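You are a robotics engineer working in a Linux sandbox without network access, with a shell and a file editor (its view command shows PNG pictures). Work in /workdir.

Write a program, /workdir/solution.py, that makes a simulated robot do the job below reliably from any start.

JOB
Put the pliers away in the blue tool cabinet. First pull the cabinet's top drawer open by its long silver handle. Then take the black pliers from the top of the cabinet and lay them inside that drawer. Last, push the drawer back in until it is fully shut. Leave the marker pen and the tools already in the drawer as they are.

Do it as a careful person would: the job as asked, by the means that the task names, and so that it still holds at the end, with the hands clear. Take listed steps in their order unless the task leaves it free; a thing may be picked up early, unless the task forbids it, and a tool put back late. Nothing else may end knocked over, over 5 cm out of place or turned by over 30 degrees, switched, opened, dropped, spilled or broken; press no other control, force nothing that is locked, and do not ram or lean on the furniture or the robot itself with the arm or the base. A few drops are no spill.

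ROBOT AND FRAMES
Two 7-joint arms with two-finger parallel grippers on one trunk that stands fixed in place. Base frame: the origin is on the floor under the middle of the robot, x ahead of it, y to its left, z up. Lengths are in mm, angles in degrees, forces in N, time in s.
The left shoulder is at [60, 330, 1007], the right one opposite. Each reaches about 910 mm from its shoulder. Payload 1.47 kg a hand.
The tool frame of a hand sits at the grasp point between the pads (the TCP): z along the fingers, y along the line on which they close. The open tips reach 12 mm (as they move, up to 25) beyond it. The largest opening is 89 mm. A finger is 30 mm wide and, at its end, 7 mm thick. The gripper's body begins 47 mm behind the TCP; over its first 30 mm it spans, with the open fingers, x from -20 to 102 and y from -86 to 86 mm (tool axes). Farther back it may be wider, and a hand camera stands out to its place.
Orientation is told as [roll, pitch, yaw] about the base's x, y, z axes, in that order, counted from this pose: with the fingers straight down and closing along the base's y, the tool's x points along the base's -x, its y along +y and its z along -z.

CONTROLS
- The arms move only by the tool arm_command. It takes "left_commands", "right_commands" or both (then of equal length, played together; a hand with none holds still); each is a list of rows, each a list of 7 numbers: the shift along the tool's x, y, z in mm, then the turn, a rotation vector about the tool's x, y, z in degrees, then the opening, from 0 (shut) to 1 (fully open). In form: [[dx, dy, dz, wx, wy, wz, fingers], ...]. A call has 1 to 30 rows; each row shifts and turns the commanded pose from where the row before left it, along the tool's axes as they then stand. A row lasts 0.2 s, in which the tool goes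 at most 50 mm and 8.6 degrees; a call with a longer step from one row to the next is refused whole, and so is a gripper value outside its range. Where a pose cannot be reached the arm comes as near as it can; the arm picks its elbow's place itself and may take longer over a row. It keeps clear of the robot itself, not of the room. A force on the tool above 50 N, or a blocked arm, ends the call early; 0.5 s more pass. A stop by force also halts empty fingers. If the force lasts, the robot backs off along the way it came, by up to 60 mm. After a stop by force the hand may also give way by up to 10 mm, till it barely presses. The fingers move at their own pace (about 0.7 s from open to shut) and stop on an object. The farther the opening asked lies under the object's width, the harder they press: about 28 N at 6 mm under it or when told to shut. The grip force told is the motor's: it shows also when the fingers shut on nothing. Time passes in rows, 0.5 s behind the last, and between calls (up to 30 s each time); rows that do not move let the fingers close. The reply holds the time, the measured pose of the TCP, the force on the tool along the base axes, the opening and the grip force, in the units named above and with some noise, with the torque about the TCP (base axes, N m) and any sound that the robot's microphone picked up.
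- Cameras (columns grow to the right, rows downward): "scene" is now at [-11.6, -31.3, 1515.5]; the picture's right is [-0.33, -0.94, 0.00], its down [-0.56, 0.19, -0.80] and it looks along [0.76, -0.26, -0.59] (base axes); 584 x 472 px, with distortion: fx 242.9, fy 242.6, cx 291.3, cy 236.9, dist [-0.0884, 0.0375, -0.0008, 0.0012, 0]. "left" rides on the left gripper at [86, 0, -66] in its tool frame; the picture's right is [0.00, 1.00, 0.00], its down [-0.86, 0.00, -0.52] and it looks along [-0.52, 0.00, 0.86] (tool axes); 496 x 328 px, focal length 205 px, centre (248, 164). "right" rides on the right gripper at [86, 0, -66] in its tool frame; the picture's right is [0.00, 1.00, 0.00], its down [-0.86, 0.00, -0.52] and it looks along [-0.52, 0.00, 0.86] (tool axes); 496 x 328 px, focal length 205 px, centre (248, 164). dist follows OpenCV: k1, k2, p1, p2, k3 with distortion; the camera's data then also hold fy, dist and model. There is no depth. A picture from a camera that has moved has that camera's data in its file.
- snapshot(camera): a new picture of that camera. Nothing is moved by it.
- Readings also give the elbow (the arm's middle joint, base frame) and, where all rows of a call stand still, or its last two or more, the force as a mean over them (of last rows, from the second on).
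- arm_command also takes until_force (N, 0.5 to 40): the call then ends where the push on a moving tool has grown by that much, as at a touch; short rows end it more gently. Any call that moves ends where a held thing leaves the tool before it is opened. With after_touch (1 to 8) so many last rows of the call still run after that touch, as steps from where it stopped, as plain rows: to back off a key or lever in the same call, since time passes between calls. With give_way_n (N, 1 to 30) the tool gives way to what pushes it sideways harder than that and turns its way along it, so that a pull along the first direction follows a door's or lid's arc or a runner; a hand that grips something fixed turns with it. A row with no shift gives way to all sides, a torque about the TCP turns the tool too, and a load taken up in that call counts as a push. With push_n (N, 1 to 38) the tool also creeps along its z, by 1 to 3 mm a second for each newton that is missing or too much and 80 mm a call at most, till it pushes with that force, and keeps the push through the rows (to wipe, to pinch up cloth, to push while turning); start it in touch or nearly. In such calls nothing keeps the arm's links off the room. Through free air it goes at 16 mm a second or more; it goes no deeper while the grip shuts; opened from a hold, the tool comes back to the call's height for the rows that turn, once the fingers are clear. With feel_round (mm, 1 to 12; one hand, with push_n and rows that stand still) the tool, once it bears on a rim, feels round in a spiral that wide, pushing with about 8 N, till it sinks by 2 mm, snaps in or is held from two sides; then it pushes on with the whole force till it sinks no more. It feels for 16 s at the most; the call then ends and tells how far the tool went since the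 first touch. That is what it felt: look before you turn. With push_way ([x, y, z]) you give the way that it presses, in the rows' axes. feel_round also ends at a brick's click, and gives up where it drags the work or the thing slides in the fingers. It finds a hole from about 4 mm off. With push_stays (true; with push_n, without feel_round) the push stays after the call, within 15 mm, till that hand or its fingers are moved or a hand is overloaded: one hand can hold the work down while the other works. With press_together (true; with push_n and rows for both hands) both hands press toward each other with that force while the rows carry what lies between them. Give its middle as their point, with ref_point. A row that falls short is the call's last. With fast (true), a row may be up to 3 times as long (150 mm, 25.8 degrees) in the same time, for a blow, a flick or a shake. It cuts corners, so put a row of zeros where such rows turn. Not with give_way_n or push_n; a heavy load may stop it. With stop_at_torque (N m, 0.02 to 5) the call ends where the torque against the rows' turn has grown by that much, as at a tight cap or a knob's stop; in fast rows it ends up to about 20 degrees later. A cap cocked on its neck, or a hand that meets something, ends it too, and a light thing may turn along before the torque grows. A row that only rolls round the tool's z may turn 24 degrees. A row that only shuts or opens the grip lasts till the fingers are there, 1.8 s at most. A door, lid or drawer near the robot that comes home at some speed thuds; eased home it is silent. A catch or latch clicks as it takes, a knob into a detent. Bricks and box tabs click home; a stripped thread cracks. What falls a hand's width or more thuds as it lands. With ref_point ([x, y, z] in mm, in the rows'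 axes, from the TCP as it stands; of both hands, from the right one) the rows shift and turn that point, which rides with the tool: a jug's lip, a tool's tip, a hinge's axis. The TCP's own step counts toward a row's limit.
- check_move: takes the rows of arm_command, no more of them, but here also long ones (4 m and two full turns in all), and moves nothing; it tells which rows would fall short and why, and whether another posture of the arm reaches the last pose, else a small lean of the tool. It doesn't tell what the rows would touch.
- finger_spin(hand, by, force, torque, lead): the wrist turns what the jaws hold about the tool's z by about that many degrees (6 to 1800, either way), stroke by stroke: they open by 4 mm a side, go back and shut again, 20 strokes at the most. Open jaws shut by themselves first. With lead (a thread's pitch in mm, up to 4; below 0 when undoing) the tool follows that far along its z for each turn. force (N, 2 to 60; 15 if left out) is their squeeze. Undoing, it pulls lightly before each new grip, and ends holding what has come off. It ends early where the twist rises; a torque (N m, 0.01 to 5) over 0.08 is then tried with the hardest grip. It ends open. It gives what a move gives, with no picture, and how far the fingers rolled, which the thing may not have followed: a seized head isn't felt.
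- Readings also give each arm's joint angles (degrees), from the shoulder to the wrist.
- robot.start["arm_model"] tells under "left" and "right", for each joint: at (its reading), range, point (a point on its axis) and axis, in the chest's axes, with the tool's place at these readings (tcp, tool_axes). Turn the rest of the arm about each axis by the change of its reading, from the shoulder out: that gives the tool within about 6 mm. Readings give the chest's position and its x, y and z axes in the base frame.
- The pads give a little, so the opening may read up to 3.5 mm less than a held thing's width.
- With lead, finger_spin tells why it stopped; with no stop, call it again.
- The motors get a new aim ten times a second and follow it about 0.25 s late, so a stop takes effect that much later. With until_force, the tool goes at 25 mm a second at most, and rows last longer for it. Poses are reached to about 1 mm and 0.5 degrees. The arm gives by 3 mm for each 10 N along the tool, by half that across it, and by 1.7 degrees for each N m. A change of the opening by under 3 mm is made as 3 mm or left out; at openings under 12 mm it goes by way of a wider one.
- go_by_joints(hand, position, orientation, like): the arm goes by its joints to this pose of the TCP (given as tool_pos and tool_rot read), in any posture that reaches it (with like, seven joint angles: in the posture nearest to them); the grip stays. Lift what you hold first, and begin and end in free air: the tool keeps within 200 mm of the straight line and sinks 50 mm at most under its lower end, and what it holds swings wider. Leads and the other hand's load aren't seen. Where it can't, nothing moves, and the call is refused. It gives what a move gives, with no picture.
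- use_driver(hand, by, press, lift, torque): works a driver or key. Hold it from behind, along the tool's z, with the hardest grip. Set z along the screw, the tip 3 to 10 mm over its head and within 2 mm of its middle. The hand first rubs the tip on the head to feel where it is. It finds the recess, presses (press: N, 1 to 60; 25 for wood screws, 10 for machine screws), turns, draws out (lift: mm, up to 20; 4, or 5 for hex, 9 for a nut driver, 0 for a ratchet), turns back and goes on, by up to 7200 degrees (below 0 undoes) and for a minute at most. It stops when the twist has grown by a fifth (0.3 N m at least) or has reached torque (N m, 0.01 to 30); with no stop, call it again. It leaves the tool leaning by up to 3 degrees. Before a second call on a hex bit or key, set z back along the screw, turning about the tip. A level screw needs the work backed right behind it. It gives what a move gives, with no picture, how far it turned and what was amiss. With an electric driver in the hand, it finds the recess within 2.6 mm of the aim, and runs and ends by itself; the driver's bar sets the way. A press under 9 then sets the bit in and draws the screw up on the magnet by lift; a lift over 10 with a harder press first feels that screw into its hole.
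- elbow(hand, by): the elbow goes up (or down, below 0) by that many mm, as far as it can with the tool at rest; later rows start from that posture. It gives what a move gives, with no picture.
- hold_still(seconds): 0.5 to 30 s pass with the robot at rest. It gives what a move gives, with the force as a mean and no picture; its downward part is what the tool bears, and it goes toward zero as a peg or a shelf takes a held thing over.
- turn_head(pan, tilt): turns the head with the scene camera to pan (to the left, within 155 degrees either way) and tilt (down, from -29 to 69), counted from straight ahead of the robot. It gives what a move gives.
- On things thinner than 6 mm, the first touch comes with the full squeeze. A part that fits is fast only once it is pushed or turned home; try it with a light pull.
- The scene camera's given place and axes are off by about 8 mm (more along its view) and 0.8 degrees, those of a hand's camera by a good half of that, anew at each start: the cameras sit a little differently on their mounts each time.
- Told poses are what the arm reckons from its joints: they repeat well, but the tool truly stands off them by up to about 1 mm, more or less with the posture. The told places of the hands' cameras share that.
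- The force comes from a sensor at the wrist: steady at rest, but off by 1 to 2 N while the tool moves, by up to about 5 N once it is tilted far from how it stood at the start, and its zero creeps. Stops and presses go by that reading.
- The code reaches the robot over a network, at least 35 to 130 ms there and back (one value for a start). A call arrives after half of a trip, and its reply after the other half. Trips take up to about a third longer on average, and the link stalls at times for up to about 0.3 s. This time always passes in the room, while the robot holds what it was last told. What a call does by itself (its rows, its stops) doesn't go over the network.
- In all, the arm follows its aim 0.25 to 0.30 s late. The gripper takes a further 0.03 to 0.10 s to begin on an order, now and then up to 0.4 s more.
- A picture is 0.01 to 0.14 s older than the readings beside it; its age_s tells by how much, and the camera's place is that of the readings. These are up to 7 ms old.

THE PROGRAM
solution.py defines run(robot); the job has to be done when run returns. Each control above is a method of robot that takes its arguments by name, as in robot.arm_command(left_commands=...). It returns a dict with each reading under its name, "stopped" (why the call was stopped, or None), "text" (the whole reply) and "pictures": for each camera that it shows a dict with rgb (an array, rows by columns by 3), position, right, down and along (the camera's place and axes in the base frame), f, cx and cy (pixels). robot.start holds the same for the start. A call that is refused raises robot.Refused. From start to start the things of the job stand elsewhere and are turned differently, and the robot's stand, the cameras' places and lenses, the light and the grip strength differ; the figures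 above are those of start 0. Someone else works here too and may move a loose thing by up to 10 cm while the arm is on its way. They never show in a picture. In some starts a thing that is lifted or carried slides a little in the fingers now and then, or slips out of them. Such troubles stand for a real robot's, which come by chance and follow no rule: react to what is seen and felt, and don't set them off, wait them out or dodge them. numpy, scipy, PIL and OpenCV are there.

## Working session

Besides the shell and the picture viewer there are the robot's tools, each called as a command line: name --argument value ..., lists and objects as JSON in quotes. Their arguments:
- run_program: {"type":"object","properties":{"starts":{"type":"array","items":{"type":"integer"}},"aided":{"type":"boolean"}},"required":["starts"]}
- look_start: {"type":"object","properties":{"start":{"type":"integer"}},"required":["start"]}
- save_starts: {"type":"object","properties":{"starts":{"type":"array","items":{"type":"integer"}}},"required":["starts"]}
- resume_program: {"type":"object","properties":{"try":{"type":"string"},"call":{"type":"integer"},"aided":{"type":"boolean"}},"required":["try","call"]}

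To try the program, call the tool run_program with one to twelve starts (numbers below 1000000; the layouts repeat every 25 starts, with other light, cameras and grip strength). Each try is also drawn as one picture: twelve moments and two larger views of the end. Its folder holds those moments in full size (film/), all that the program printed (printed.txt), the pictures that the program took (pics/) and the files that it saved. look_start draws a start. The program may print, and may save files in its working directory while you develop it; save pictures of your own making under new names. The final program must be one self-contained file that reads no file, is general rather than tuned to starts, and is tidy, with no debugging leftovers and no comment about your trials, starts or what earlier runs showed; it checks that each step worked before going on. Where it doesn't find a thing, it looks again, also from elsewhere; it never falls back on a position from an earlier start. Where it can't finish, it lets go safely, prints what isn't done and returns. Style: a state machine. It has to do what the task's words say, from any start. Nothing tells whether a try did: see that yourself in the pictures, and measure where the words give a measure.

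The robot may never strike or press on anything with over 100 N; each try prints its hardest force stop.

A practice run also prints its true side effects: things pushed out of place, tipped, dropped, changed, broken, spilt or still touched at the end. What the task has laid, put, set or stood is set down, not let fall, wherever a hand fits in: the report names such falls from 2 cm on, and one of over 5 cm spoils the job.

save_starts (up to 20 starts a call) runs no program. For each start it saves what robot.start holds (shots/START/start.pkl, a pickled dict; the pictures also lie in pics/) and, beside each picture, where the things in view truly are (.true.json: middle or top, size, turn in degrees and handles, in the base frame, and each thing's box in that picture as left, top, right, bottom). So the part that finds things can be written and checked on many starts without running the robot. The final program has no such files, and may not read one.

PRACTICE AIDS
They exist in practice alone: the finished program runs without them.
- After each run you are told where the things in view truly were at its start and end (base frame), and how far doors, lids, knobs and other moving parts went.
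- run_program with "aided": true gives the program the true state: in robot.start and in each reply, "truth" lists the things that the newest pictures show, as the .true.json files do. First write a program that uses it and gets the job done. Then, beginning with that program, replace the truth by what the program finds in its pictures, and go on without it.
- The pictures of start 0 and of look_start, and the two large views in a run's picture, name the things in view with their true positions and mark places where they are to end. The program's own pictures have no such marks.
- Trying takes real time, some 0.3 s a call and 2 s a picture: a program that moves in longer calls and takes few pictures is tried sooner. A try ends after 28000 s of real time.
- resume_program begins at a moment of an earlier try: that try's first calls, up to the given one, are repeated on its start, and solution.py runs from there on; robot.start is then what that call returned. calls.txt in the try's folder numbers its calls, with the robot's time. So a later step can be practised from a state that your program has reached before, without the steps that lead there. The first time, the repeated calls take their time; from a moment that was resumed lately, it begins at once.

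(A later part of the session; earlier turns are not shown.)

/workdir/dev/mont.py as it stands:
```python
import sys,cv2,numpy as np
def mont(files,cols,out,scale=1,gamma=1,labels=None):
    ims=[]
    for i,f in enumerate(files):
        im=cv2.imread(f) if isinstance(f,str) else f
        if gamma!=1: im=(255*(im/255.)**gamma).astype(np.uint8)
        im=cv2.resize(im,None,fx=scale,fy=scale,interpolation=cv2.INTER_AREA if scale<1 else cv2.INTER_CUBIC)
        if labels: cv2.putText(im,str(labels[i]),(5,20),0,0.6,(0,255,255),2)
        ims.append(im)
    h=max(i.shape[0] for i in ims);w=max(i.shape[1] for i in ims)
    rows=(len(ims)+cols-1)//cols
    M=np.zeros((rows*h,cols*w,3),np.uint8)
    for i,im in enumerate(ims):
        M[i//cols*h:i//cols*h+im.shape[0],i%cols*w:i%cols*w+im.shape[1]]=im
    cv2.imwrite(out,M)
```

```bash
cd /workdir/dev; cat p5_task.py; cat dbg.py dbg2.py
```

```text
# ------------------------------------------------------------------ ways to do each move

HAND_CAMERA = np.array([86.0, 0.0, -66.0])
HAND_SIGHT = (-0.34, 0.0, 0.94)  # a line of sight, in the tool frame, well clear of the fingers
TIP_GAP = 1.0  # between the finger tips and what the pliers lie on
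LIFT = 38.0
PLIERS_OUTLINE = np.array([(x, side * y, 5.0) for side in (-1, 1) for x, y in (
    (-87, 27), (-87, 8), (-62, 27), (-40, 27), (-40, 8), (-15, 25), (14, 21), (35, 12), (62, 13), (87, 6))])
# Where to pinch the pliers: place along them, width there, leans to the side that the fingers allow, cost.
PINCHES = ((-25, 51, (0, -4, 4), 0.0), (-48, 54, (0, -4, 4), 0.6), (-68, 54, (0,), 2.0), (50, 23, (0, -9, 9), 1.5))

# The tool's pose in the pliers' frame, the width that it holds and the opening with which it comes.
Grasp = namedtuple("Grasp", "place rot width opening")
Sighting = namedtuple("Sighting", "pliers clutter")


def rest_strokes(arm, bearings):
    """Poses close by the arm's own shoulder, rather to the outside."""
    outward = np.sign(arm.point[0][1])
    return [Stroke([arm.point[0] + turn(UP, outward * bearing) @ (250, 0, 200)], turn(UP, yaw) @ FINGERS_DOWN, -bearing / 30)
            for bearing, yaw in product(bearings, range(0, 360, 60))]


def view_strokes(target, distance, used):
    """Poses from which a hand's camera looks down on the target, away from the places used before."""
    strokes = []
    for scale, lean, bearing, roll in product((1.0, 0.82), (8, 28, 45), range(0, 360, 45), range(0, 360, 90)):
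        out = turn(UP, bearing)[:, 0]
        along = turn(np.cross(out, UP), lean) @ -UP
        rot = turn(along, roll) @ tool_axes(along, out) @ tool_axes(HAND_SIGHT, (1, 0, 0)).T
        eye = target - scale * distance * along
        cost = lean / 10 + 5 * (1 - scale) + sum(4.0 for place in used if np.linalg.norm(eye - place) < 90)
        strokes.append(Stroke([eye - rot @ HAND_CAMERA], rot, cost))
    return strokes


def handle_strokes(cabinet, tips, liked_u):
    """Level strokes at the handle, the fingers closing up and down, that take their tips through these a."""
    strokes = []
    for u, side, (yaw, pitch) in product(range(-240, 121, 40), (-1, 1), ((0, 0), (-18, 0), (18, 0), (0, 12))):
        rot = turn(UP, yaw) @ turn(cabinet.u, pitch) @ tool_axes(-cabinet.a, side * cabinet.u)
        back = lead(rot, 20, -cabinet.a)
        places = cabinet.to_base([(u, a + back, HANDLE_Z) for a in tips])
        strokes.append(Stroke(places, rot, abs(u - liked_u) / 150 + abs(yaw) / 7 + pitch / 3))
    return strokes


def tool_pose(cabinet, pliers, z, grasp):
    """The tool's pose in the base frame when it holds pliers that lie at height z."""
    return cabinet.to_base(pliers.to_base(grasp.place) + z * UP), cabinet.axes @ pliers.axes @ grasp.rot


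def sweep(grasp):
    """The fingers, open and half shut, in the pliers' frame."""
    openings = (grasp.opening, (grasp.opening + grasp.width) / 2)
    return np.vstack([finger_points(opening) for opening in openings]) @ grasp.rot.T + grasp.place


def grasp_strokes(cabinet, pliers, clutter, pinches=PINCHES):
    """Strokes that come down on the pliers and lift them. The hand leans along them, so both tips get low."""
    strokes = []
    for (along, width, rolls, cost), side, tilt in product(pinches, (0, 180), range(-24, 57, 8)):
        for roll in rolls:
            rot = turn((1, 0, 0), roll) @ turn(UP, side) @ turn((0, 1, 0), tilt) @ FINGERS_DOWN
            tip = rot @ (15 * np.clip(tilt / 25, -1, 1) * -1, 0, tip_reach(width))
            place = np.array([along - tip[0], -tip[1], TIP_GAP + lead(rot, width, -UP)])
            options = []
            for spare in (28, 16):
                grasp = Grasp(place, rot, width, width + spare)
                coming = np.vstack([sweep(grasp) + step * (UP - rot[:, 2]) for step in (0, 8)])
                gap = clutter.gap(pliers.to_base(coming))
                options.append((max(0, 10 - gap) / 3 + (28 - spare) / 12, gap, grasp))
            tight, gap, grasp = min(options, key=lambda option: option[0])
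            if gap < 2:
                continue
            pos, tool = tool_pose(cabinet, pliers, clutter.tray.z, grasp)
            for hover, low in ((45, 0.0), (28, 0.6)):
                places = [pos + hover * (UP - tool[:, 2]), pos, pos + LIFT * UP]
                strokes.append(Stroke(places, tool, cost + tight + low + (tilt / 40) ** 2 + abs(roll) / 5, grasp))
    return strokes


def nudges(pliers):
    """Pushes across the pliers: where they touch, their shift, and about where the pliers end."""
    for (along, half), side, length in product(((60, 13), (0, 23), (-60, 27)), (-1, 1), (40, 70)):
        share = length / (1 + (along / 45) ** 2)
        yaw = -side * np.degrees(np.arctan(share * along / 45 ** 2))
        after = Frame(*pliers.to_base((0, -side * share, 0))[:2], pliers.yaw + yaw)
        yield pliers.to_base((along, side * half, 0)), -side * length * pliers.a, after


def nudge_strokes(cabinet, clutter, contact, push):
    """Strokes that set the shut fingers down beside the contact and draw them along the push."""
    strokes = []
    for bearing, tilt in product(range(0, 360, 30), (-20, 0, 20, 32, 42)):
        rot = turn(UP, bearing) @ turn((0, 1, 0), tilt) @ FINGERS_DOWN
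        height = 2.5 + lead(rot, 0, -UP)
        fingers = finger_points(0) @ rot.T + height * UP
        low = fingers[fingers[:, 2] < 16]
        middle = low.mean(0) * (1, 1, 0)
        start = contact - middle - unit(push) * (12 + ((low - middle) @ unit(push)).max())
        end = start + push + 12 * unit(push)
        if clutter.gap(np.vstack([fingers + place for place in np.linspace(start, end, 6)])) > 6:
            places = np.array([start + 50 * UP, start, end, end + 50 * UP]) + (clutter.tray.z + height) * UP
            strokes.append(Stroke(cabinet.to_base(places), cabinet.axes @ rot, (tilt / 35) ** 2))
    return strokes


def lay_strokes(cabinet, pliers, z, grasp, clutter):
    """Strokes that carry the pliers, held at height z, level to a free spot of a tray and down."""
    tray = clutter.tray
    pos, rot = tool_pose(cabinet, pliers, z, grasp)
    spots = level_grid(tray.low + 40, tray.high - 40, 0, 25.0).reshape(-1, 3)
    outline = np.vstack([PLIERS_OUTLINE, sweep(grasp._replace(opening=grasp.width + 16))])
    strokes = []
    for yaw in range(-160, 161, 20) if z > tray.z + tray.wall else (-20, 0, 20):
        gaps = clutter.gap(outline @ turn(UP, pliers.yaw + yaw).T + spots[:, None])
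        for spot, gap in zip(spots[gaps > 14], gaps[gaps > 14]):
            laid = Frame(*spot[:2], pliers.yaw + yaw)
            end, tool = tool_pose(cabinet, laid, tray.z, grasp)
            strokes.append(Stroke([pos, end + (z - tray.z) * UP, end], [rot, tool, tool], max(0, 45 - gap) / 10, laid))
    return sorted(strokes, key=lambda stroke: stroke.cost)[:700]


# ------------------------------------------------------------------ the job


class State(Enum):
    LOCATE = "find the cabinet"
    OPEN = "pull the drawer open"
    INSPECT = "look into the drawer"
    FIND = "find the pliers"
    NUDGE = "draw the pliers within reach"
    PICK = "take the pliers"
    LAY = "lay the pliers in the drawer"
    CHECK = "see that the pliers lie in the drawer"
    SHUT = "push the drawer shut"
    FINISH = "take the hands away"
    DONE = "done"


class Job:
    """The state machine. Each state's method gives the next state or raises Trouble."""

    MOST_VISITS = {State.FIND: 16, State.PICK: 14, State.LAY: 9, State.CHECK: 6, State.NUDGE: 5}
    SURE, LIKELY = 0.72, 0.55  # likeness that counts as the pliers anywhere, and where they are expected

    def __init__(self, robot):
        self.body = Body(robot)
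        self.random = np.random.default_rng(0)
        self.cabinet = None
        self.views = [View(self.body, camera, picture) for camera, picture in robot.start["pictures"].items()]
        self.rests = {hand: self.body.joints(hand) for hand in HANDS}
        self.hand = None  # the arm at work; the other one rests
        self.out = 0.0  # how far the drawer stands out
        self.felt_u = None  # where along it the shut handle was touched
        self.inside = None  # the clutter in the drawer
        self.seen = None  # the newest sighting of the pliers
        self.grasp = None  # set while they are held
        self.opened = self.laid = self.shut = False
        self.visits = Counter()

    def run(self):
        steps = {State.LOCATE: self.locate, State.OPEN: self.open_drawer, State.INSPECT: self.inspect,
                 State.FIND: self.find, State.NUDGE: self.nudge, State.PICK: self.pick, State.LAY: self.lay,
                 State.CHECK: self.check, State.SHUT: self.shut_drawer, State.FINISH: self.finish}
        state = State.LOCATE
        while state is not State.DONE:
            self.visits[state] += 1
            if self.visits[state] > self.MOST_VISITS.get(state, 4):
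                print(f"Could not {state.value}.")
                state = State.DONE if state is State.FINISH else State.FINISH
                continue
            try:
                state = steps[state]()
            except (Trouble, self.body.robot.Refused) as trouble:
                print(f"Trying to {state.value}: {trouble}.")
                state = self.after_trouble(state)
        done = ((State.OPEN, self.opened), (State.LAY, self.laid), (State.SHUT, self.shut))
        undone = [step.value for step, is_done in done if not is_done]
        print("Not done: " + "; ".join(undone) + "." if undone else "The pliers are in the drawer and it is shut.")

    def after_trouble(self, state):
        if state in (State.NUDGE, State.PICK, State.LAY, State.CHECK):
            return State.LAY if self.holds() else State.FIND
        return state

    # ---- moving

    def planner(self, hand, other_rests=False):
        other = HANDS[1 - HANDS.index(hand)]
        posture = self.rests[other] if other_rests else self.body.joints(other)
        room = (self.cabinet, obstacles(self.out)) if self.cabinet else (Frame(0, 0, 0), ())
        return Planner(self.body.arms[hand], self.body.joints(hand), self.body.arms[other], posture, *room, self.random)

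    def plans(self, strokes):
        """The plans of both arms for these strokes, the best first."""
        plans = []
        for hand, arm in self.body.arms.items():
            near = [s for s in strokes if np.linalg.norm(s.places - arm.point[0], axis=1).max() < Arm.REACH]
            plans += self.planner(hand, other_rests=True).rank(near)
        return sorted(plans, key=lambda plan: plan.cost + 0.5 * (plan.hand != self.hand))

    def travel(self, hand, goal):
        """Brings an arm through free air to a posture; False if it does not get there."""
        for _ in range(3):
            route = self.planner(hand).route(goal)
            if route is None:
                return False
            if self.body.follow(hand, route):
                return True
        return False

    def rest(self, hand):
        if np.abs(self.body.joints(hand) - self.rests[hand]).max() > 20 and not self.travel(hand, self.rests[hand]):
            self.choose_rests()
            raise Trouble(f"the {hand} arm found no way to its rest")

    def choose_rests(self):
        for hand, arm in self.body.arms.items():
            plans = self.planner(hand).rank(rest_strokes(arm, (-15, 0, 20, 40, 60) if self.cabinet else (0,)))
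            if plans:
                self.rests[hand] = plans[0].path[0]

    def begin(self, plans):
        """Goes to the beginning of the best plan that there is a way to, and gives that plan."""
        for plan in plans[:4]:
            self.rest(HANDS[1 - HANDS.index(plan.hand)])
            self.hand = plan.hand
            if self.travel(plan.hand, plan.path[0]):
                return plan
        raise Trouble("no arm gets there")

    def look(self, target, distance, used):
        """A hand's picture of a point of the cabinet frame, from a place that is then added to the used ones."""
        self.begin(self.plans(view_strokes(self.cabinet.to_base(target), distance, used)))
        self.body.grip(self.hand, FULL_OPENING)
        view = self.body.view(self.hand)
        used.append(view.position)
        return view

    def tool(self):
        """The place of the working hand in the cabinet frame."""
        return self.cabinet.to_local(self.body.position(self.hand))

    # ---- the cabinet and its drawer

    def locate(self):
        self.cabinet = fit_cabinet(self.views, guess_cabinet(self.views))
        if self.cabinet is None:
            self.look_around()
            self.cabinet = fit_cabinet(self.views, guess_cabinet(self.views))
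        if self.cabinet is None:
            raise Trouble("its top does not show")
        self.choose_rests()
        view = self.look((-40, -220, MAT.z), 390, [view.position for view in self.views])
        self.views.append(view)
        if fit_cabinet([view], self.cabinet) is None:
            raise Trouble("its rim does not show from close by")
        self.cabinet = fit_cabinet(self.views, self.cabinet) or self.cabinet
        self.sight(view, MAT)
        return State.OPEN

    def look_around(self):
        """Takes the arms out of the way and adds pictures, each time farther to the sides."""
        self.choose_rests()
        for hand in HANDS:
            self.rest(hand)
        self.views += [self.body.view(hand) for hand in HANDS]
        for side in (-1, 1):
            self.body.turn_head(side * 22 * self.visits[State.LOCATE], 40)
            self.views.append(self.body.view("scene"))

    def tips_a(self):
        """How far the finger tips stand in front of where the shut handle is."""
        return self.tool()[1] - lead(self.body.rotation(self.hand), self.body.width(self.hand), -self.cabinet.a)

    def feel_handle(self, about, within):
        """Touches the handle's face with the shut fingers and gives its a."""
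        body, hand, out = self.body, self.hand, self.cabinet.a
        body.grip(hand, 0)
        touched = (body.shift(hand, (about + within - self.tips_a()) * out, until_force=4)
                   or body.shift(hand, -2 * within * out, speed=12, until_force=4))
        face = self.tips_a()
        body.shift(hand, (12 if touched else 2 * within + 20) * out)
        if not touched or abs(face - about) > within + 2:
            raise Trouble("the handle is not felt where it was seen")
        return face

    def widest_opening(self):
        """How far the drawer may come out without coming close to the arms' feet."""
        feet = self.cabinet.to_local([arm.point[0] - 90 * UP for arm in self.body.arms.values()])
        return next((out for out in range(310, 200, -10) if box_distance(feet, drawer_walls(out)).min() > 115), 200)

    def open_drawer(self):
        body, plans = self.body, []
        for less in (0, 35, 70):
            goal = self.widest_opening() - less
            tips = (self.out + 45, self.out - 26, goal - 26, goal + 45)
< truncated lines 300-337 >
...return Ground(view, self.cabinet, tray, (FITTINGS_CABINET,) if tray is MAT else (CABINET,) + drawer_walls(self.out))

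    def inspect(self):
        used, views, measured = [], [], None
        for u in (-60, -180, 80):
            views.append(self.look((u, self.out / 2 - 30, drawer_floor(self.out).z), 420, used))
            measured = measured or measure_drawer(views[-1], self.cabinet, self.out)
            if measured is None:
                continue
            if abs(measured - self.out) > 10:
                self.out = measured
            if self.out < 180:
                return State.OPEN
            grounds = [self.ground(view, drawer_floor(self.out)) for view in views]
            unseen = ~np.any([ground.seen for ground in grounds], axis=0)
            self.inside = Clutter(grounds[0].tray, unseen | np.any([ground.things() for ground in grounds], axis=0))
            if unseen.mean() < 0.15:
                break
        if measured is None:
            raise Trouble("its front does not show")
        self.opened = True
        return State.FIND

    def shut_drawer(self):
        body, out = self.body, self.cabinet.a
        was, self.out = self.out, 0.0
        plans = self.plans(handle_strokes(self.cabinet, (was + 50, 0, 50), self.felt_u))
        self.out = was
        stroke = self.begin([plan for plan in plans if self.clear_of_drawer(plan._replace(path=plan.path[:2]), was)]).stroke
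        hand = self.hand
        body.grip(hand, 0)
        body.line(hand, stroke.places[0], stroke.rots)
        if not body.line(hand, stroke.places[1] + 12 * out, stroke.rots, until_force=38):
            body.shift(hand, -(self.tips_a() + 14) * out, speed=10, until_force=22 if self.visits[State.SHUT] == 1 else 38)
        self.out = max(0.0, self.tips_a())
        body.shift(hand, 20 * out, speed=40)
        if self.out < 3:
            self.out = max(0.0, self.feel_handle(0, 10))
        body.shift(hand, 40 * out)
        if self.out >= 2.5:
            raise Trouble(f"it still stands out by {self.out:.0f} mm")
        self.shut = True
        return State.FINISH

    # ---- the pliers

    def sight(self, view, tray, expected=None):
        """Looks for the pliers in a tray and notes them if they show."""
        ground = self.ground(view, tray)
        score, pliers = ground.find_pliers()
        if score < (self.LIKELY if expected and pliers.near(expected, 22, 12) else self.SURE):
            return False
        self.seen = Sighting(pliers, Clutter(tray, ground.things(pliers)))
        return True

    def holds(self):
        """Whether the pliers are in the working hand."""
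        if self.grasp and self.body.width(self.hand) < 8:
            self.grasp = None
        return self.grasp is not None

    def find(self):
        self.laid, floor, used = False, self.inside.tray, []
        middle = (floor.low[1] + floor.high[1]) / 2
        looks = [((0, -230, MAT.z), 380), ((-60, middle, floor.z), 380)]
        looks += [((u, a, MAT.z), 260) for u, a in ((-170, -170), (170, -170), (150, -350), (-150, -350))]
        looks += [((u, middle, floor.z), 300) for u in (-170, 150)]
        if self.seen:
            looks.insert(0, (self.seen.pliers.origin + self.seen.clutter.tray.z * UP, 300))
        for target, distance in looks:
            try:
                view = self.look(target, distance, used)
            except Trouble:
                continue
            if self.sight(view, MAT) or self.sight(view, floor):
                return State.PICK
        self.visits[State.FIND] += 7
        raise Trouble("they show neither on the cabinet nor in the drawer")

    def lay_plans(self, hand, posture, pliers, z, grasp):
        strokes = lay_strokes(self.cabinet, pliers, z, grasp, self.inside)
        return self.planner(hand, other_rests=True).rank(strokes, begin=posture)

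    def pick_plans(self):
        """Plans to take the pliers such that they can then be laid in the drawer, the best first."""
        pliers, clutter = self.seen
        plans, tried = [], []
        for plan in self.plans(grasp_strokes(self.cabinet, pliers, clutter)):
            if any(plan.hand == other.hand and np.abs(plan.path[-1] - other.path[-1]).max() < 15 for other in tried):
                continue
            tried.append(plan)
            lays = self.lay_plans(plan.hand, plan.path[-1], pliers, clutter.tray.z + LIFT, plan.stroke.detail)
            if lays:
                plans.append(plan._replace(cost=plan.cost + lays[0].cost))
            if len(plans) == 4 or len(tried) == 16 or (lays and lays[0].cost < 1.5):
                break
        return sorted(plans, key=lambda plan: plan.cost)

    def nudge(self):
        body, (pliers, clutter) = self.body, self.seen
        options = []
        for contact, push, after in nudges(pliers):
            way = np.linspace(pliers.to_base(PLIERS_OUTLINE), after.to_base(PLIERS_OUTLINE), 5)
            gaps = clutter.gap(way)
            if gaps[1:].min() < min(gaps[0] - 6, 12):
                continue
            plans = self.plans(nudge_strokes(self.cabinet, clutter, contact, push))
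            if plans:
                then = self.plans(grasp_strokes(self.cabinet, after, clutter, [p[:2] + ((0,),) + p[3:] for p in PINCHES]))
                far = min(np.linalg.norm(self.cabinet.to_base(after.origin)[:2] - arm.point[0][:2]) for arm in body.arms.values())
                options.append(plans[0]._replace(cost=0.4 * plans[0].cost + (then[0].cost if then else far / 20)))
        stroke = self.begin(sorted(options, key=lambda plan: plan.cost)).stroke
        hand, (above, start, end, _) = self.hand, stroke.places
        body.grip(hand, FULL_OPENING)
        if self.sight(body.view(hand), clutter.tray, pliers) and not self.seen.pliers.near(pliers, 22, 12):
            return State.PICK
        body.grip(hand, 0)
        slip = self.cabinet.axes @ (self.seen.pliers.origin - pliers.origin)
        body.line(hand, above + slip, stroke.rots)
        if not body.line(hand, start + slip, until_force=5):
            body.shift(hand, end - start, until_force=10)
            body.shift(hand, 8 * unit(start - end))
        body.shift(hand, (above[2] - body.position(hand)[2]) * UP)
        return State.FIND

    def pick(self):
        body, (planned, clutter) = self.body, self.seen
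        plans = self.pick_plans()
        if not plans:
            return State.NUDGE if clutter.tray is MAT else State.CHECK
        stroke = self.begin(plans).stroke
        hand, grasp, z = self.hand, stroke.detail, clutter.tray.z
        body.grip(hand, FULL_OPENING)
        if not self.sight(body.view(hand), clutter.tray, planned):
            raise Trouble("they are no longer where they were")
        if not self.seen.pliers.near(planned, 22, 12):
            return State.PICK
        pos, rot = tool_pose(self.cabinet, self.seen.pliers, z, grasp)
        back = stroke.places[0] - stroke.places[1]
        body.grip(hand, grasp.opening)
        body.line(hand, pos + back, rot)
        try:
            self.pinch(pos, rot, z, grasp)
        except Trouble:
            body.grip(hand, grasp.opening)
            body.line(hand, pos + back, speed=60)
            raise
        body.shift(hand, LIFT * UP, speed=50)
        if not self.holds():
            raise Trouble("they slipped out as they were lifted")
        return State.LAY

    def pinch(self, pos, rot, z, grasp):
        """Feels for the ground on both sides of the pliers and shuts the fingers just above it."""
        body, hand = self.body, self.hand
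        open_lead = lead(rot, grasp.opening, -UP)
        touched = (body.line(hand, np.append(pos[:2], z + open_lead + 5), rot, until_force=5)
                   or body.shift(hand, -12 * UP, speed=8, until_force=3))
        ground = body.position(hand)[2] - open_lead
        if not touched or ground > z + 5 or np.linalg.norm((body.position(hand) - pos)[:2]) > 8:
            raise Trouble("the fingers did not get down beside them")
        lowest = max(lead(rot, opening, -UP) for opening in np.linspace(grasp.width - 2, grasp.opening, 5))
        body.shift(hand, (lowest - open_lead + TIP_GAP) * UP, speed=30)
        body.grip(hand, grasp.width + 6)
        if abs(body.grip(hand, 0) - grasp.width + 2) > 4 + grasp.width / 8:
            raise Trouble("the fingers did not shut on them")
        self.grasp = grasp._replace(place=np.append(grasp.place[:2], body.position(hand)[2] - z), width=body.width(hand))

    def held_pliers(self):
        """The pose of the held pliers in the cabinet frame, and the height of their underside."""
        rot = self.cabinet.axes.T @ self.body.rotation(self.hand) @ self.grasp.rot.T
        place = self.tool() - rot @ self.grasp.place
        return Frame(*place[:2], np.degrees(np.arctan2(rot[1, 0], rot[0, 0]))), self.tool()[2] - self.grasp.place[2]

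    def lay(self):
        body, hand, floor = self.body, self.hand, self.inside.tray
        pliers, z = self.held_pliers()
        plans = self.lay_plans(hand, body.joints(hand), pliers, z, self.grasp)
        if not plans:
            raise Trouble("no free spot is within reach")
        stroke, path = plans[0].stroke, plans[0].path
        level = path[body.arms[hand].pose(path)[0][:, 2] > stroke.places[1][2] - 3]
        for posture in level[:0:-4][::-1]:
            if not body.follow(hand, [posture]) or not self.holds():
                raise Trouble("the arm did not get there" if self.holds() else "they slipped out on the way")
        self.seen = Sighting(stroke.detail, self.inside)
        above = body.position(hand)
        height = self.lower(stroke.places[2], stroke.rots[2])
        if not self.holds() or height > (6 if self.visits[State.LAY] == 1 else 18):
            body.shift(hand, above - body.position(hand))
            if self.holds():
                grid = level_grid(floor.low, floor.high, 0, Ground.CELL)
                self.inside = Clutter(floor, self.inside.covered | (np.linalg.norm(grid - stroke.detail.origin, axis=-1) < 8))
            raise Trouble("something is in the way there" if self.holds() else "they slipped out on the way down")
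        self.release(above[2])
        return State.CHECK

    def lower(self, goal, rot):
        """Lowers the pliers till they bear on something; gives how far above the goal that is."""
        body, hand = self.body, self.hand
        body.line(hand, goal + 8 * UP, rot, until_force=8)
        if self.holds() and body.position(hand)[2] < goal[2] + 45:
            body.shift(hand, (goal[2] - 8 - body.position(hand)[2]) * UP, speed=10, until_force=6)
        return body.position(hand)[2] - goal[2]

    def release(self, height):
        """Opens the fingers a little and takes them straight up."""
        body, hand = self.body, self.hand
        body.grip(hand, body.width(hand) + 16)
        self.grasp = None
        body.shift(hand, 22 * UP, speed=40)
        body.shift(hand, max(0.0, height - body.position(hand)[2]) * UP)

    def check(self):
        floor, expected, used = self.inside.tray, self.seen.pliers, []
        self.body.grip(self.hand, FULL_OPENING)
        self.laid = self.sight(self.body.view(self.hand), floor, expected) or any(
            self.sight(self.look(expected.origin + floor.z * UP, 300, used), floor, expected) for _ in range(2))
        if not self.laid:
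            raise Trouble("they do not show there")
        return State.SHUT

    def finish(self):
        if self.holds():
            above = self.body.position(self.hand)
            self.body.shift(self.hand, (self.inside.tray.z - 5 - self.held_pliers()[1]) * UP, until_force=5)
            self.release(above[2] + 20)
        for hand in sorted(HANDS, key=lambda hand: hand != self.hand):
            self.rest(hand)
        return State.DONE


def run(robot):
    Job(robot).run()

import pickle as _pk, time as _time
class Spy:
    def __init__(s,r):
        s._r=r; s.start=r.start; s.Refused=r.Refused; s.log=[('start',{},r.start)]
    def __getattr__(s,n):
        f=getattr(s._r,n)
        def g(**k):
            try: o=f(**k)
            except s._r.Refused as e:
                print('   REFUSED',n,{a:b for a,b in k.items() if 'commands' not in a},e); raise
            s.log.append((n,k,o))
            h=k.get('hand') or ('left' if 'left_commands' in k else 'right' if 'right_commands' in k else s.__dict__.get('h'))
            s.h=h
            if n in('arm_command','go_by_joints','hold_still') and h:
                extra=[l for l in o['text'].split('\n') if not l.startswith(('left','right','time','chest','head','truth'))]
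                print('  ',len(s.log)-1,n[:3],h[0],'t',o['time'],o[h+'_tool_pos'],o[h+'_tool_rot'],'F',o[h+'_force'],'T',o[h+'_torque'],'w',o[h+'_grip_width'],o[h+'_grip_force'],'q',[round(v) for v in o[h+'_joint angles']],
                  ('dq %.0f'%np.abs(np.array(k['like'])-o[h+'_joint angles']).max() if 'like' in k else ''),(o['stopped'] or '')[11:90],[e for e in extra if not e.startswith('stopped')] or '')
            elif n=='snapshot': print('  ',len(s.log)-1,'snap',k['camera'])
            elif n=='check_move': print('   check',o['text'])
            return o
        return g
    def save(s): _pk.dump([(n,k,dict(o)) for n,k,o in s.log],open('log.pkl','wb'))
def true_frame(tr):
    d=[t for t in tr if t['name']=='top tool cabinet drawer'][0]
    a=unit(d['axis']); h=np.array(d['handles'][0])-a*d['now']
    return Frame(h[0],h[1],np.degrees(np.arctan2(-a[0],a[1])))

def _wrap(cls,name,show):
    f=getattr(cls,name)
    def g(self,*a,**k):
        t=_time.process_time()
        if show is None: print('==',name)
        r=f(self,*a,**k)
        if show: print('#',name,show(self,a,r),'(%.1fs)'%(_time.process_time()-t))
        return r
    setattr(cls,name,g)
for _n in 'locate open_drawer inspect find nudge pick lay check shut_drawer finish'.split(): _wrap(Job,_n,None)
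_f=lambda F:(np.round(F.origin[:2],1).tolist(),round(float(F.yaw),1))
def _d(d):
    if isinstance(d,Grasp): return (np.round(d.place).tolist(),np.round(d.rot[:,2],2).tolist(),d.width,d.opening)
    return _f(d) if isinstance(d,Frame) else d
_wrap(Ground,'find_pliers',lambda s,a,r:(round(float(r[0]),2),_f(r[1]),s.tray.z))
_wrap(Job,'begin',lambda s,a,r:(len(a[0]),round(float(r.cost),1),r.hand,_d(r.stroke.detail),np.round(r.path[-1]).astype(int).tolist(),'cab',_f(s.cabinet),round(float(s.out),1)))
_wrap(Job,'lay_plans',lambda s,a,r:(len(r),r and (round(float(r[0].cost),1),_d(r[0].stroke.detail))))
_wrap(Job,'feel_handle',lambda s,a,r:r)
_wrap(Job,'lower',lambda s,a,r:r)
_md=measure_drawer
def measure_drawer(*a):
    r=_md(*a);print('# measure_drawer',a[2],r);return r
_run=run
def run(robot):
    import sys,traceback
    so=sys.stdout;sys.stdout=open('out.txt','w');robot=Spy(robot)
    try: _run(robot)
    finally:
        robot.save();sys.stdout.close();sys.stdout=so
        print(''.join(l for l in open('out.txt') if l[0] not in ' #=' or 'REFUSED' in l))
```

```bash
cd /workdir/dev; sed -n 294,342p p5_task.py; cut -c1-230 ../runs/006_start2/out.txt
```

```text
    def open_drawer(self):
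        body, plans = self.body, []
        for less in (0, 35, 70):
            goal = self.widest_opening() - less
            tips = (self.out + 45, self.out - 26, goal - 26, goal + 45)
            plans += [plan._replace(cost=plan.cost + less / 14) for plan in self.plans(handle_strokes(self.cabinet, tips, 0))
                      if self.clear_of_drawer(plan, goal)]
        stroke = self.begin(sorted(plans, key=lambda plan: plan.cost)).stroke
        hand, pull = self.hand, (stroke.places[2] - stroke.places[1]) @ self.cabinet.a + self.out
        body.line(hand, stroke.places[0], stroke.rots)
        if self.felt_u is None:
            face = self.feel_handle(0, 18)
            self.cabinet, self.felt_u = Frame(*self.cabinet.to_base((0, face, 0))[:2], self.cabinet.yaw), self.tool()[0]
        else:
            self.out = max(0.0, self.feel_handle(self.out, 34))
        out = self.cabinet.a
        try:
            body.grip(hand, 55)
            depth = self.out - HANDLE_DEPTH + 4 + lead(stroke.rots, 22, -out)
            body.line(hand, self.cabinet.to_base((self.tool()[0], depth, HANDLE_Z)), stroke.rots, until_force=6)
            if not 17 < body.grip(hand, 0) < 33:
                raise Trouble("the fingers did not shut on the handle")
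            before, gripped = self.out, self.tool()[1]
            body.shift(hand, 20 * out, speed=20) or body.shift(hand, (pull - before - 20) * out, speed=60, give_way_n=6)
            self.out = max(0.0, before + self.tool()[1] - gripped)
            if body.width(hand) < 15:
                self.out = max(0.0, self.out - 45)
                raise Trouble("the handle slipped out of the fingers")
        finally:
            body.grip(hand, 55)
            body.shift(hand, 70 * out)
        if self.out < pull - 40:
            raise Trouble("it stuck on the way")
        return State.INSPECT

    def clear_of_drawer(self, plan, out):
        """Whether the arm ends its plan clear of a drawer that stands out that far."""
        planner = self.planner(plan.hand, other_rests=True)
        planner.boxes = obstacles(out)
        return planner.room(plan.path[-3:], tips=False).min() > 0

    def ground(self, view, tray):
        return Ground(view, self.cabinet, tray, (FITTINGS_CABINET,) if tray is MAT else (CABINET,) + drawer_walls(self.out))

    def inspect(self):
        used, views, measured = [], [], None
        for u in (-60, -180, 80):
            views.append(self.look((u, self.out / 2 - 30, drawer_floor(self.out).z), 420, used))
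== locate
   1 go_ l t 4.1 [282.8, 327.8, 1297.1] [0.9, -8.2, 32.9] F [0.1, -0.2, -0.2] T [0.02, 0.01, 0.0] w 88.8 0.0 q [39, -36, -12, 90, -17, 121, -127] dq 0  
   2 go_ l t 5.5 [184.8, 546.7, 1206.9] [-0.1, 0.0, 59.9] F [0.1, 0.1, 0.1] T [-0.01, 0.02, 0.0] w 88.8 0.1 q [39, -62, -30, 103, -35, 130, -121] dq 1  
   3 go_ r t 8.0 [374.1, -539.6, 1204.1] [-3.9, 14.7, 65.3] F [0.0, 0.1, 0.4] T [0.01, 0.0, -0.02] w 88.8 0.0 q [-39, -19, 12, 99, -11, 95, 84] dq 1  
   4 go_ r t 9.6 [521.6, -412.4, 1208.1] [9.0, 19.9, 137.3] F [0.1, 0.1, -0.1] T [-0.03, 0.02, -0.01] w 88.8 0.0 q [-36, -7, 32, 89, -16, 88, 40] dq 3  
   5 go_ r t 10.6 [587.0, -408.3, 1246.2] [0.1, 27.6, 135.2] F [0.8, -0.4, -0.3] T [0.02, 0.05, -0.03] w 88.8 0.0 q [-34, 0, 34, 79, -19, 81, 44] dq 5  
# begin (293, 1.9, 'right', None, [-40, 0, 39, 80, -19, 81, 45], 'cab', ([698.6, -258.5], -0.3), 0.0) (0.0s)
   6 snap right
# find_pliers (0.87, ([-69.1, -192.5], 142.8), 959.0) (0.8s)
== open_drawer
   7 go_ r t 15.9 [426.1, -516.9, 1287.7] [-5.2, 28.3, 98.8] F [-0.2, -0.5, -0.4] T [0.06, -0.03, 0.02] w 88.8 0.1 q [-31, -18, 12, 90, -18, 90, 59] dq 1  
   8 go_ r t 17.1 [233.1, -573.4, 1283.3] [-14.5, 15.3, 64.1] F [-0.2, -0.2, 0.2] T [0.04, 0.0, -0.02] w 88.8 0.0 q [-28, -38, -8, 101, -17, 98, 73] dq 0  
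   9 go_ r t 18.1 [185.2, -545.9, 1206.5] [-0.2, 0.0, 60.1] F [-0.1, -0.1, 0.2] T [0.02, 0.01, -0.01] w 88.8 0.1 q [-31, -38, -15, 108, -9, 109, 74] dq 0  
   10 go_ l t 19.7 [279.9, 292.0, 1218.1] [0.1, 18.3, 53.8] F [0.1, 0.1, 0.1] T [-0.01, 0.01, 0.01] w 88.8 0.0 q [39, -37, -24, 104, 4, 116, -105] dq 0  
   11 go_ l t 21.4 [328.4, 53.1, 1186.4] [17.8, 46.2, 73.5] F [0.3, 0.1, -0.1] T [-0.02, 0.05, -0.03] w 88.8 0.0 q [38, -12, -18, 105, 43, 103, -89] dq 1  
   12 go_ l t 22.9 [404.2, -118.2, 1108.8] [74.6, 43.6, 140.2] F [0.2, -0.1, 0.1] T [-0.01, 0.04, -0.04] w 88.8 0.2 q [40, 12, -14, 106, 82, 88, -73] dq 1  
   13 go_ l t 24.5 [505.6, -182.6, 915.7] [90.3, -0.1, 179.8] F [0.2, 0.0, -0.2] T [-0.04, 0.01, -0.02] w 88.8 0.1 q [40, 38, -8, 107, 120, 75, -56] dq 1  
# begin (352, 4.1, 'left', None, [17, 29, -26, 124, 91, 103, -62], 'cab', ([705.7, -252.8], -0.0), 0.0) (0.0s)
   14 arm l t 25.2 [505.8, -182.7, 916.5] [89.8, 0.2, 179.9] F [0.2, -0.3, -0.2] T [-0.05, 0.02, -0.03] w 88.8 0.1 q [40, 37, -8, 107, 120, 74, -56]   
   15 arm l t 26.8 [505.9, -183.6, 916.3] [89.7, 0.2, -179.7] F [0.2, -0.1, -0.3] T [-0.05, 0.02, -0.03] w 0.0 22.9 q [41, 37, -8, 107, 121, 74, -57]   
   16 arm l t 28.5 [505.6, -210.0, 916.6] [89.7, 0.2, -179.8] F [0.4, -0.1, 0.0] T [-0.01, 0.02, -0.07] w 0.0 22.2 q [42, 39, -7, 103, 122, 71, -56]   
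   17 arm l t 31.0 [505.7, -227.8, 916.4] [89.7, 0.2, -179.8] F [-0.1, 0.5, -0.3] T [-0.03, 0.02, -0.05] w 0.0 23.0 q [43, 41, -6, 100, 123, 69, -55]  row 9 (left hand): the force on the tool changed by as much as was asked; the c
   18 arm l t 31.9 [505.1, -215.4, 916.0] [89.7, 0.2, -179.7] F [0.3, -0.3, -0.1] T [-0.02, 0.01, -0.05] w 0.0 22.9 q [42, 40, -6, 102, 122, 70, -56]   
# feel_handle 0.6218442496259904 (0.0s)
   19 arm l t 33.3 [505.8, -215.8, 916.2] [89.7, 0.2, -179.7] F [0.3, -0.2, -0.2] T [-0.03, 0.02, -0.05] w 55.1 0.0 q [42, 40, -6, 102, 122, 70, -56]   
   20 arm l t 35.4 [505.5, -254.8, 916.6] [90.2, 0.0, 179.7] F [0.3, -0.3, -0.2] T [-0.05, 0.02, -0.04] w 55.1 0.0 q [44, 44, -5, 95, 124, 67, -54]   
   21 arm l t 36.8 [505.5, -254.1, 916.3] [90.5, 0.1, 179.7] F [0.1, -0.2, 0.5] T [-0.23, -0.03, 0.0] w 23.8 28.1 q [44, 44, -5, 95, 124, 68, -55]   
   22 arm l t 38.6 [505.4, -237.6, 916.3] [90.7, 0.1, 179.7] F [3.7, -7.5, -0.1] T [-0.43, -0.12, 0.0] w 23.8 28.2 q [42, 42, -5, 98, 123, 69, -56]   
   23 arm l t 44.2 [505.4, 54.3, 916.2] [90.9, 0.1, 179.6] F [5.9, -4.8, -4.1] T [-0.17, -0.03, -0.12] w 23.8 27.5 q [19, 28, -16, 124, 98, 96, -61]   
   24 arm l t 46.0 [505.4, 54.3, 916.3] [90.9, 0.1, 179.6] F [0.4, -0.4, -0.1] T [-0.03, 0.01, -0.07] w 55.1 0.1 q [19, 28, -16, 124, 98, 96, -61]   
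   25 arm l t 47.5 [504.8, 125.8, 918.5] [90.9, 0.1, 179.7] F [0.2, -0.3, 0.0] T [-0.02, 0.01, -0.02] w 55.1 0.1 q [12, 28, -20, 124, 90, 102, -62]   
== inspect
   26 go_ l t 50.1 [573.7, 184.1, 1036.0] [68.0, -5.0, -157.8] F [0.4, -0.6, -0.3] T [-0.01, 0.02, -0.01] w 55.1 0.1 q [5, 1, -10, 125, 80, 66, -25] dq 3  
   27 go_ l t 51.7 [571.1, 61.7, 1072.0] [38.0, 13.5, 168.5] F [0.4, -0.3, -0.2] T [0.01, 0.06, -0.04] w 55.1 0.0 q [16, 7, -1, 102, 43, 63, -18] dq 8  
   28 go_ l t 53.2 [573.1, -54.9, 1169.6] [0.2, 27.9, 135.1] F [-0.1, -0.9, 0.4] T [0.11, 0.02, 0.05] w 55.1 0.1 q [41, 13, -7, 78, 7, 62, -12] dq 2  
# begin (694, 2.1, 'left', None, [43, 13, -8, 78, 8, 62, -12], 'cab', ([705.7, -252.2], -0.0), 308.4) (0.0s)
   29 arm l t 54.6 [572.9, -54.8, 1169.5] [0.2, 27.9, 135.1] F [0.1, -0.4, -0.2] T [0.03, 0.01, 0.02] w 88.8 0.2 q [41, 13, -7, 78, 7, 62, -12]   
   30 snap left
# measure_drawer 308.3999781074923 301.8999781074923
== find
   31 go_ l t 57.5 [489.9, 164.8, 1267.5] [-18.2, 10.8, 105.2] F [0.0, -0.4, 0.0] T [0.05, 0.0, 0.02] w 88.8 0.2 q [35, -12, -10, 86, -6, 85, -49] dq 6  
   32 go_ l t 59.0 [350.7, 383.8, 1280.8] [-13.0, -3.5, 84.2] F [-0.1, -0.4, 0.3] T [0.04, 0.01, 0.01] w 88.8 0.0 q [40, -38, -22, 95, -21, 108, -84] dq 0  
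   33 go_ l t 61.3 [185.6, 546.0, 1206.7] [0.2, -0.2, 60.0] F [0.0, -0.1, 0.1] T [0.01, 0.01, 0.01] w 88.8 0.1 q [38, -62, -30, 103, -35, 130, -121] dq 1  
   34 go_ r t 63.2 [334.3, -526.2, 1220.3] [1.8, 5.2, 89.0] F [0.2, 0.0, 0.1] T [0.01, 0.03, -0.01] w 88.8 0.0 q [-20, -21, -8, 95, -8, 104, 61] dq 1  
   35 go_ r t 64.3 [481.8, -436.4, 1199.9] [4.5, 6.3, 120.2] F [0.1, 0.2, 0.1] T [0.0, 0.01, -0.01] w 88.8 0.0 q [-11, -4, 1, 83, -8, 100, 49] dq 3  
   36 go_ r t 65.8 [573.9, -424.8, 1166.4] [-8.7, 19.6, 132.0] F [0.1, -0.3, -0.6] T [0.02, -0.01, 0.0] w 88.8 0.0 q [-9, -6, 1, 98, -6, 67, 40] dq 2  
# begin (512, 1.7, 'right', None, [-8, -6, 0, 98, -6, 67, 40], 'cab', ([705.7, -252.2], -0.0), 308.4) (0.0s)
   37 snap right
# find_pliers (0.85, ([-68.7, -193.8], 142.8), 959.0) (0.5s)
== pick
# lay_plans (168, (0.5, ([-160.0, 108.0], 142.8))) (0.6s)
   38 go_ r t 70.7 [648.5, -455.1, 1075.0] [-0.3, 16.1, 142.7] F [0.3, -0.4, -0.4] T [0.07, 0.05, -0.01] w 88.8 0.1 q [-10, 13, 0, 88, -8, 65, 30] dq 0  
# begin (1, 1.1, 'right', ([-28.0, -0.0, 27.0], [-0.28, 0.0, -0.96], 51, 79), [-10, 16, 0, 92, -8, 58, 31], 'cab', ([705.7, -252.2], -0.0), 308.4) (0.0s)
   39 snap right
# find_pliers (0.84, ([-70.9, -193.8], 142.7), 959.0) (0.6s)
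   40 arm r t 73.3 [649.3, -455.8, 1073.6] [-0.2, 16.1, 142.7] F [0.0, -0.3, -0.2] T [0.04, 0.01, 0.0] w 78.9 0.2 q [-10, 13, 0, 88, -8, 65, 30]   
   41 arm r t 74.1 [647.4, -455.1, 1073.8] [0.3, 16.2, 142.8] F [0.0, -0.3, -0.1] T [0.05, 0.01, 0.0] w 78.9 0.0 q [-10, 13, 0, 88, -9, 65, 31]   
   42 arm r t 78.3 [656.4, -462.5, 982.9] [0.2, 15.8, 142.8] F [-0.1, -0.2, -0.2] T [0.02, -0.02, -0.01] w 78.9 0.0 q [-10, 16, 0, 98, -9, 52, 32]   
   43 arm r t 80.1 [656.2, -462.3, 980.0] [0.1, 15.8, 142.8] F [-0.3, -0.4, 0.7] T [0.06, 0.02, -0.01] w 78.9 0.2 q [-10, 16, 0, 98, -9, 52, 32]  row 6 (right hand): the force on the tool changed by as much as was asked; the  
   44 arm r t 81.0 [656.5, -462.6, 987.1] [0.1, 15.8, 142.8] F [0.0, -0.2, -0.4] T [0.02, 0.0, -0.01] w 78.9 0.0 q [-10, 16, 0, 97, -9, 53, 32]   
   45 arm r t 82.2 [656.4, -462.9, 987.5] [-0.3, 15.7, 142.7] F [-0.6, -0.6, 0.1] T [0.01, 0.03, -0.03] w 57.1 0.3 q [-10, 16, 0, 98, -8, 52, 31]   
   46 arm r t 83.4 [656.1, -463.2, 988.2] [-0.3, 15.7, 142.6] F [-1.7, -2.3, 1.8] T [0.02, -0.06, 0.0] w 53.5 27.7 q [-10, 16, 0, 98, -8, 52, 31]   
   47 arm r t 84.8 [656.0, -462.2, 1025.0] [-0.2, 15.7, 142.7] F [-0.2, -0.3, -2.4] T [0.01, -0.05, -0.01] w 53.5 27.8 q [-10, 15, 0, 93, -8, 58, 30]   
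== lay
# lay_plans (166, (0.5, ([-160.0, 108.0], 142.8))) (0.6s)
   48 go_ r t 87.0 [643.3, -419.8, 1024.3] [0.1, 15.8, 142.7] F [-0.1, -0.2, -2.2] T [0.01, -0.02, -0.01] w 53.5 28.1 q [-7, 11, 1, 98, -10, 58, 36] dq 0  
   49 go_ r t 88.2 [618.2, -333.4, 1024.4] [0.1, 15.8, 142.8] F [0.1, -0.2, -2.5] T [0.01, -0.02, 0.0] w 53.5 27.7 q [-1, 6, 4, 104, -13, 58, 46] dq 0  
   50 go_ r t 89.2 [592.7, -247.2, 1024.7] [0.1, 15.9, 142.7] F [-0.1, -0.1, -2.5] T [0.01, -0.05, -0.01] w 53.5 27.6 q [5, 4, 8, 106, -15, 61, 57] dq 0  
   51 go_ r t 90.2 [567.5, -161.9, 1024.9] [0.1, 15.8, 142.7] F [-0.2, -0.2, -2.4] T [0.01, -0.05, -0.01] w 53.5 27.7 q [11, 5, 13, 105, -17, 64, 68] dq 1  
   52 arm r t 97.0 [568.6, -160.2, 889.7] [0.0, 16.4, 142.7] F [-0.3, -0.3, -2.2] T [0.03, -0.05, 0.0] w 53.5 27.4 q [12, 13, 11, 117, -24, 44, 77]   
   53 arm r t 99.3 [569.6, -160.6, 880.2] [-0.2, 16.3, 142.7] F [-0.3, -0.4, -1.8] T [0.02, -0.01, 0.0] w 53.5 27.8 q [12, 14, 11, 118, -25, 43, 77]  row 9 (right hand): the force on the tool changed by as much as was asked; the  
# lower -1.0 (0.0s)
   54 arm r t 100.5 [569.7, -160.6, 880.2] [-0.2, 16.3, 142.7] F [-0.1, -0.2, -0.2] T [0.03, -0.02, 0.0] w 69.3 0.0 q [12, 14, 11, 118, -25, 43, 77]   
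   55 arm r t 101.6 [569.2, -160.9, 902.1] [-0.2, 16.3, 142.7] F [0.0, -0.2, -0.3] T [0.01, 0.0, -0.01] w 69.3 0.1 q [12, 12, 12, 117, -23, 46, 76]   
   56 arm r t 103.8 [569.5, -160.6, 1024.8] [-0.2, 16.3, 142.8] F [0.1, -0.3, -0.4] T [0.04, 0.01, -0.01] w 69.3 0.0 q [12, 5, 12, 105, -17, 64, 68]   
== check
   57 arm r t 105.2 [569.6, -160.7, 1024.7] [-0.2, 16.3, 142.7] F [0.0, -0.3, -0.3] T [0.04, 0.01, -0.01] w 88.8 0.2 q [12, 5, 12, 105, -17, 64, 68]   
   58 snap right
# find_pliers (0.78, ([-156.4, 110.6], 145.8), 852.0) (0.4s)
== shut_drawer
   59 go_ r t 107.6 [445.5, -459.5, 1148.1] [0.2, 13.6, 98.6] F [0.1, 0.3, 0.0] T [-0.02, 0.03, -0.02] w 88.8 0.0 q [-10, -17, -1, 106, -13, 86, 71] dq 0  
   60 go_ r t 109.6 [186.2, -545.9, 1207.4] [-0.1, 0.1, 60.1] F [0.0, -0.2, 0.1] T [0.03, 0.03, -0.02] w 88.8 0.1 q [-31, -38, -14, 108, -9, 109, 74] dq 0  
   61 go_ l t 111.0 [247.2, 367.8, 1173.9] [15.0, 21.4, 64.7] F [0.0, 0.0, -0.1] T [-0.02, 0.0, 0.01] w 88.8 0.1 q [36, -38, -32, 108, -3, 125, -106] dq 0  
   62 go_ l t 112.5 [299.3, 219.7, 1126.1] [44.7, 38.2, 96.2] F [0.2, 0.4, -0.3] T [-0.05, 0.05, 0.03] w 88.8 0.1 q [33, -14, -34, 114, 30, 121, -91] dq 0  
   63 go_ l t 113.9 [392.1, 126.5, 1053.2] [80.0, 27.9, 143.6] F [0.0, 0.1, -0.6] T [-0.07, 0.05, -0.01] w 88.8 0.1 q [30, 10, -36, 119, 63, 116, -76] dq 1  
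   64 go_ l t 115.3 [505.4, 131.6, 915.7] [90.1, 0.0, 180.0] F [0.2, -0.4, 0.3] T [0.04, 0.0, -0.01] w 88.8 0.0 q [26, 32, -36, 124, 94, 109, -62] dq 3  
# begin (141, 2.4, 'left', None, [52, 39, -22, 108, 125, 81, -54], 'cab', ([705.7, -252.2], -0.0), 308.4) (0.0s)
   65 arm l t 116.9 [505.7, 131.6, 915.7] [90.1, 0.0, -179.9] F [0.4, -0.2, -0.2] T [-0.03, 0.0, -0.06] w 0.0 19.2 q [26, 32, -36, 124, 94, 109, -62]   
   66 arm l t 117.6 [505.3, 130.4, 915.8] [90.1, 0.0, -179.9] F [0.3, -0.2, -0.2] T [-0.03, 0.0, -0.04] w 0.0 19.3 q [26, 32, -36, 124, 94, 109, -62]   
   67 arm l t 132.9 [505.6, -213.7, 915.1] [90.0, 0.0, 179.7] F [0.3, -0.5, 0.0] T [0.0, 0.01, -0.05] w 0.0 18.6 q [50, 41, -17, 102, 126, 76, -53]   ['heard: click']
   68 arm l t 136.2 [505.3, -227.8, 914.6] [90.1, 0.0, 179.9] F [-0.7, 1.3, 0.2] T [-0.01, 0.0, -0.06] w 0.0 18.7 q [51, 42, -16, 100, 127, 74, -53]  row 14 (left hand): the force on the tool changed by as much as was asked; the  
   69 arm l t 138.2 [504.3, -209.2, 914.5] [89.6, 0.2, 179.8] F [0.3, -0.2, -0.3] T [-0.04, 0.0, -0.05] w 0.0 19.2 q [50, 40, -16, 103, 125, 76, -54]   
   70 arm l t 139.1 [504.0, -217.3, 914.7] [89.6, 0.2, 179.8] F [0.1, 0.1, -0.3] T [-0.05, 0.0, -0.02] w 0.0 19.0 q [50, 41, -16, 102, 126, 75, -54]   
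   71 arm l t 141.0 [504.3, -227.6, 914.4] [89.6, 0.2, 179.8] F [0.0, 0.4, -0.2] T [-0.04, 0.01, -0.02] w 0.0 19.5 q [50, 42, -16, 100, 126, 74, -53]  row 7 (left hand): the force on the tool changed by as much as was asked; the c
   72 arm l t 141.9 [504.1, -215.7, 915.2] [89.6, 0.2, 179.8] F [0.7, -0.2, -0.3] T [-0.05, 0.0, -0.1] w 0.0 18.9 q [50, 41, -16, 102, 126, 74, -54]   
# feel_handle 0.1931228323671199 (0.0s)
   73 arm l t 143.1 [504.5, -176.1, 914.9] [89.6, 0.2, 179.9] F [0.3, -0.6, -0.1] T [-0.02, -0.01, -0.04] w 0.0 18.6 q [47, 38, -17, 108, 123, 78, -55]   
== finish
   74 go_ l t 144.8 [399.1, -113.5, 1109.7] [77.5, 41.7, 141.7] F [0.4, 0.2, -0.3] T [-0.05, 0.04, -0.04] w 0.0 18.9 q [43, 12, -18, 107, 83, 91, -72] dq 2  
   75 go_ l t 146.4 [320.5, 59.3, 1186.7] [22.5, 48.0, 76.8] F [0.2, 0.0, -0.1] T [0.0, 0.03, -0.03] w 0.0 18.8 q [39, -12, -20, 106, 44, 105, -88] dq 4  
   76 go_ l t 148.1 [276.0, 294.1, 1213.9] [1.5, 20.7, 54.1] F [-0.1, -0.3, -0.2] T [0.04, -0.01, -0.01] w 0.0 18.8 q [41, -38, -26, 104, 4, 118, -104] dq 0  
   77 go_ l t 150.4 [185.8, 546.2, 1206.7] [0.0, -0.1, 60.0] F [-0.1, -0.4, 0.2] T [0.06, -0.01, 0.0] w 0.0 19.2 q [39, -62, -30, 103, -35, 130, -121] dq 1  
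The pliers are in the drawer and it is shut.
```

```bash
cd /workdir; ls runs/006_start2 runs; cat dev/lib.py
```

```text
runs:
003_start0
004_start2
004_start3
005_start0
005_start11
005_start14
005_start18
005_start4
005_start5
005_start6
005_start8
006_start2

runs/006_start2:
calls.txt
film
film.png
log.pkl
out.txt
pics
printed.txt
solution.py
for f in ('p1_head','p2_kin','p3_body','p4_vis','p5_task','dbg'):
    import os
    if os.path.exists(f'/workdir/dev/{f}.py'): exec(compile(open(f'/workdir/dev/{f}.py').read(),f'/workdir/dev/{f}.py','exec'))
from cam import load
from mont import mont
import pickle,glob,time
class Fake:
    Refused=KeyError
    def __init__(s,d): s.start=d
def true_pliers(t,cab):
    F=Frame(*t['centre'][:2],t['yaw']);c=cab.to_local(F.to_base((0,7,0)));return Frame(c[0],c[1],t['yaw']-cab.yaw)
wrap=lambda x:(x+180)%360-180
```

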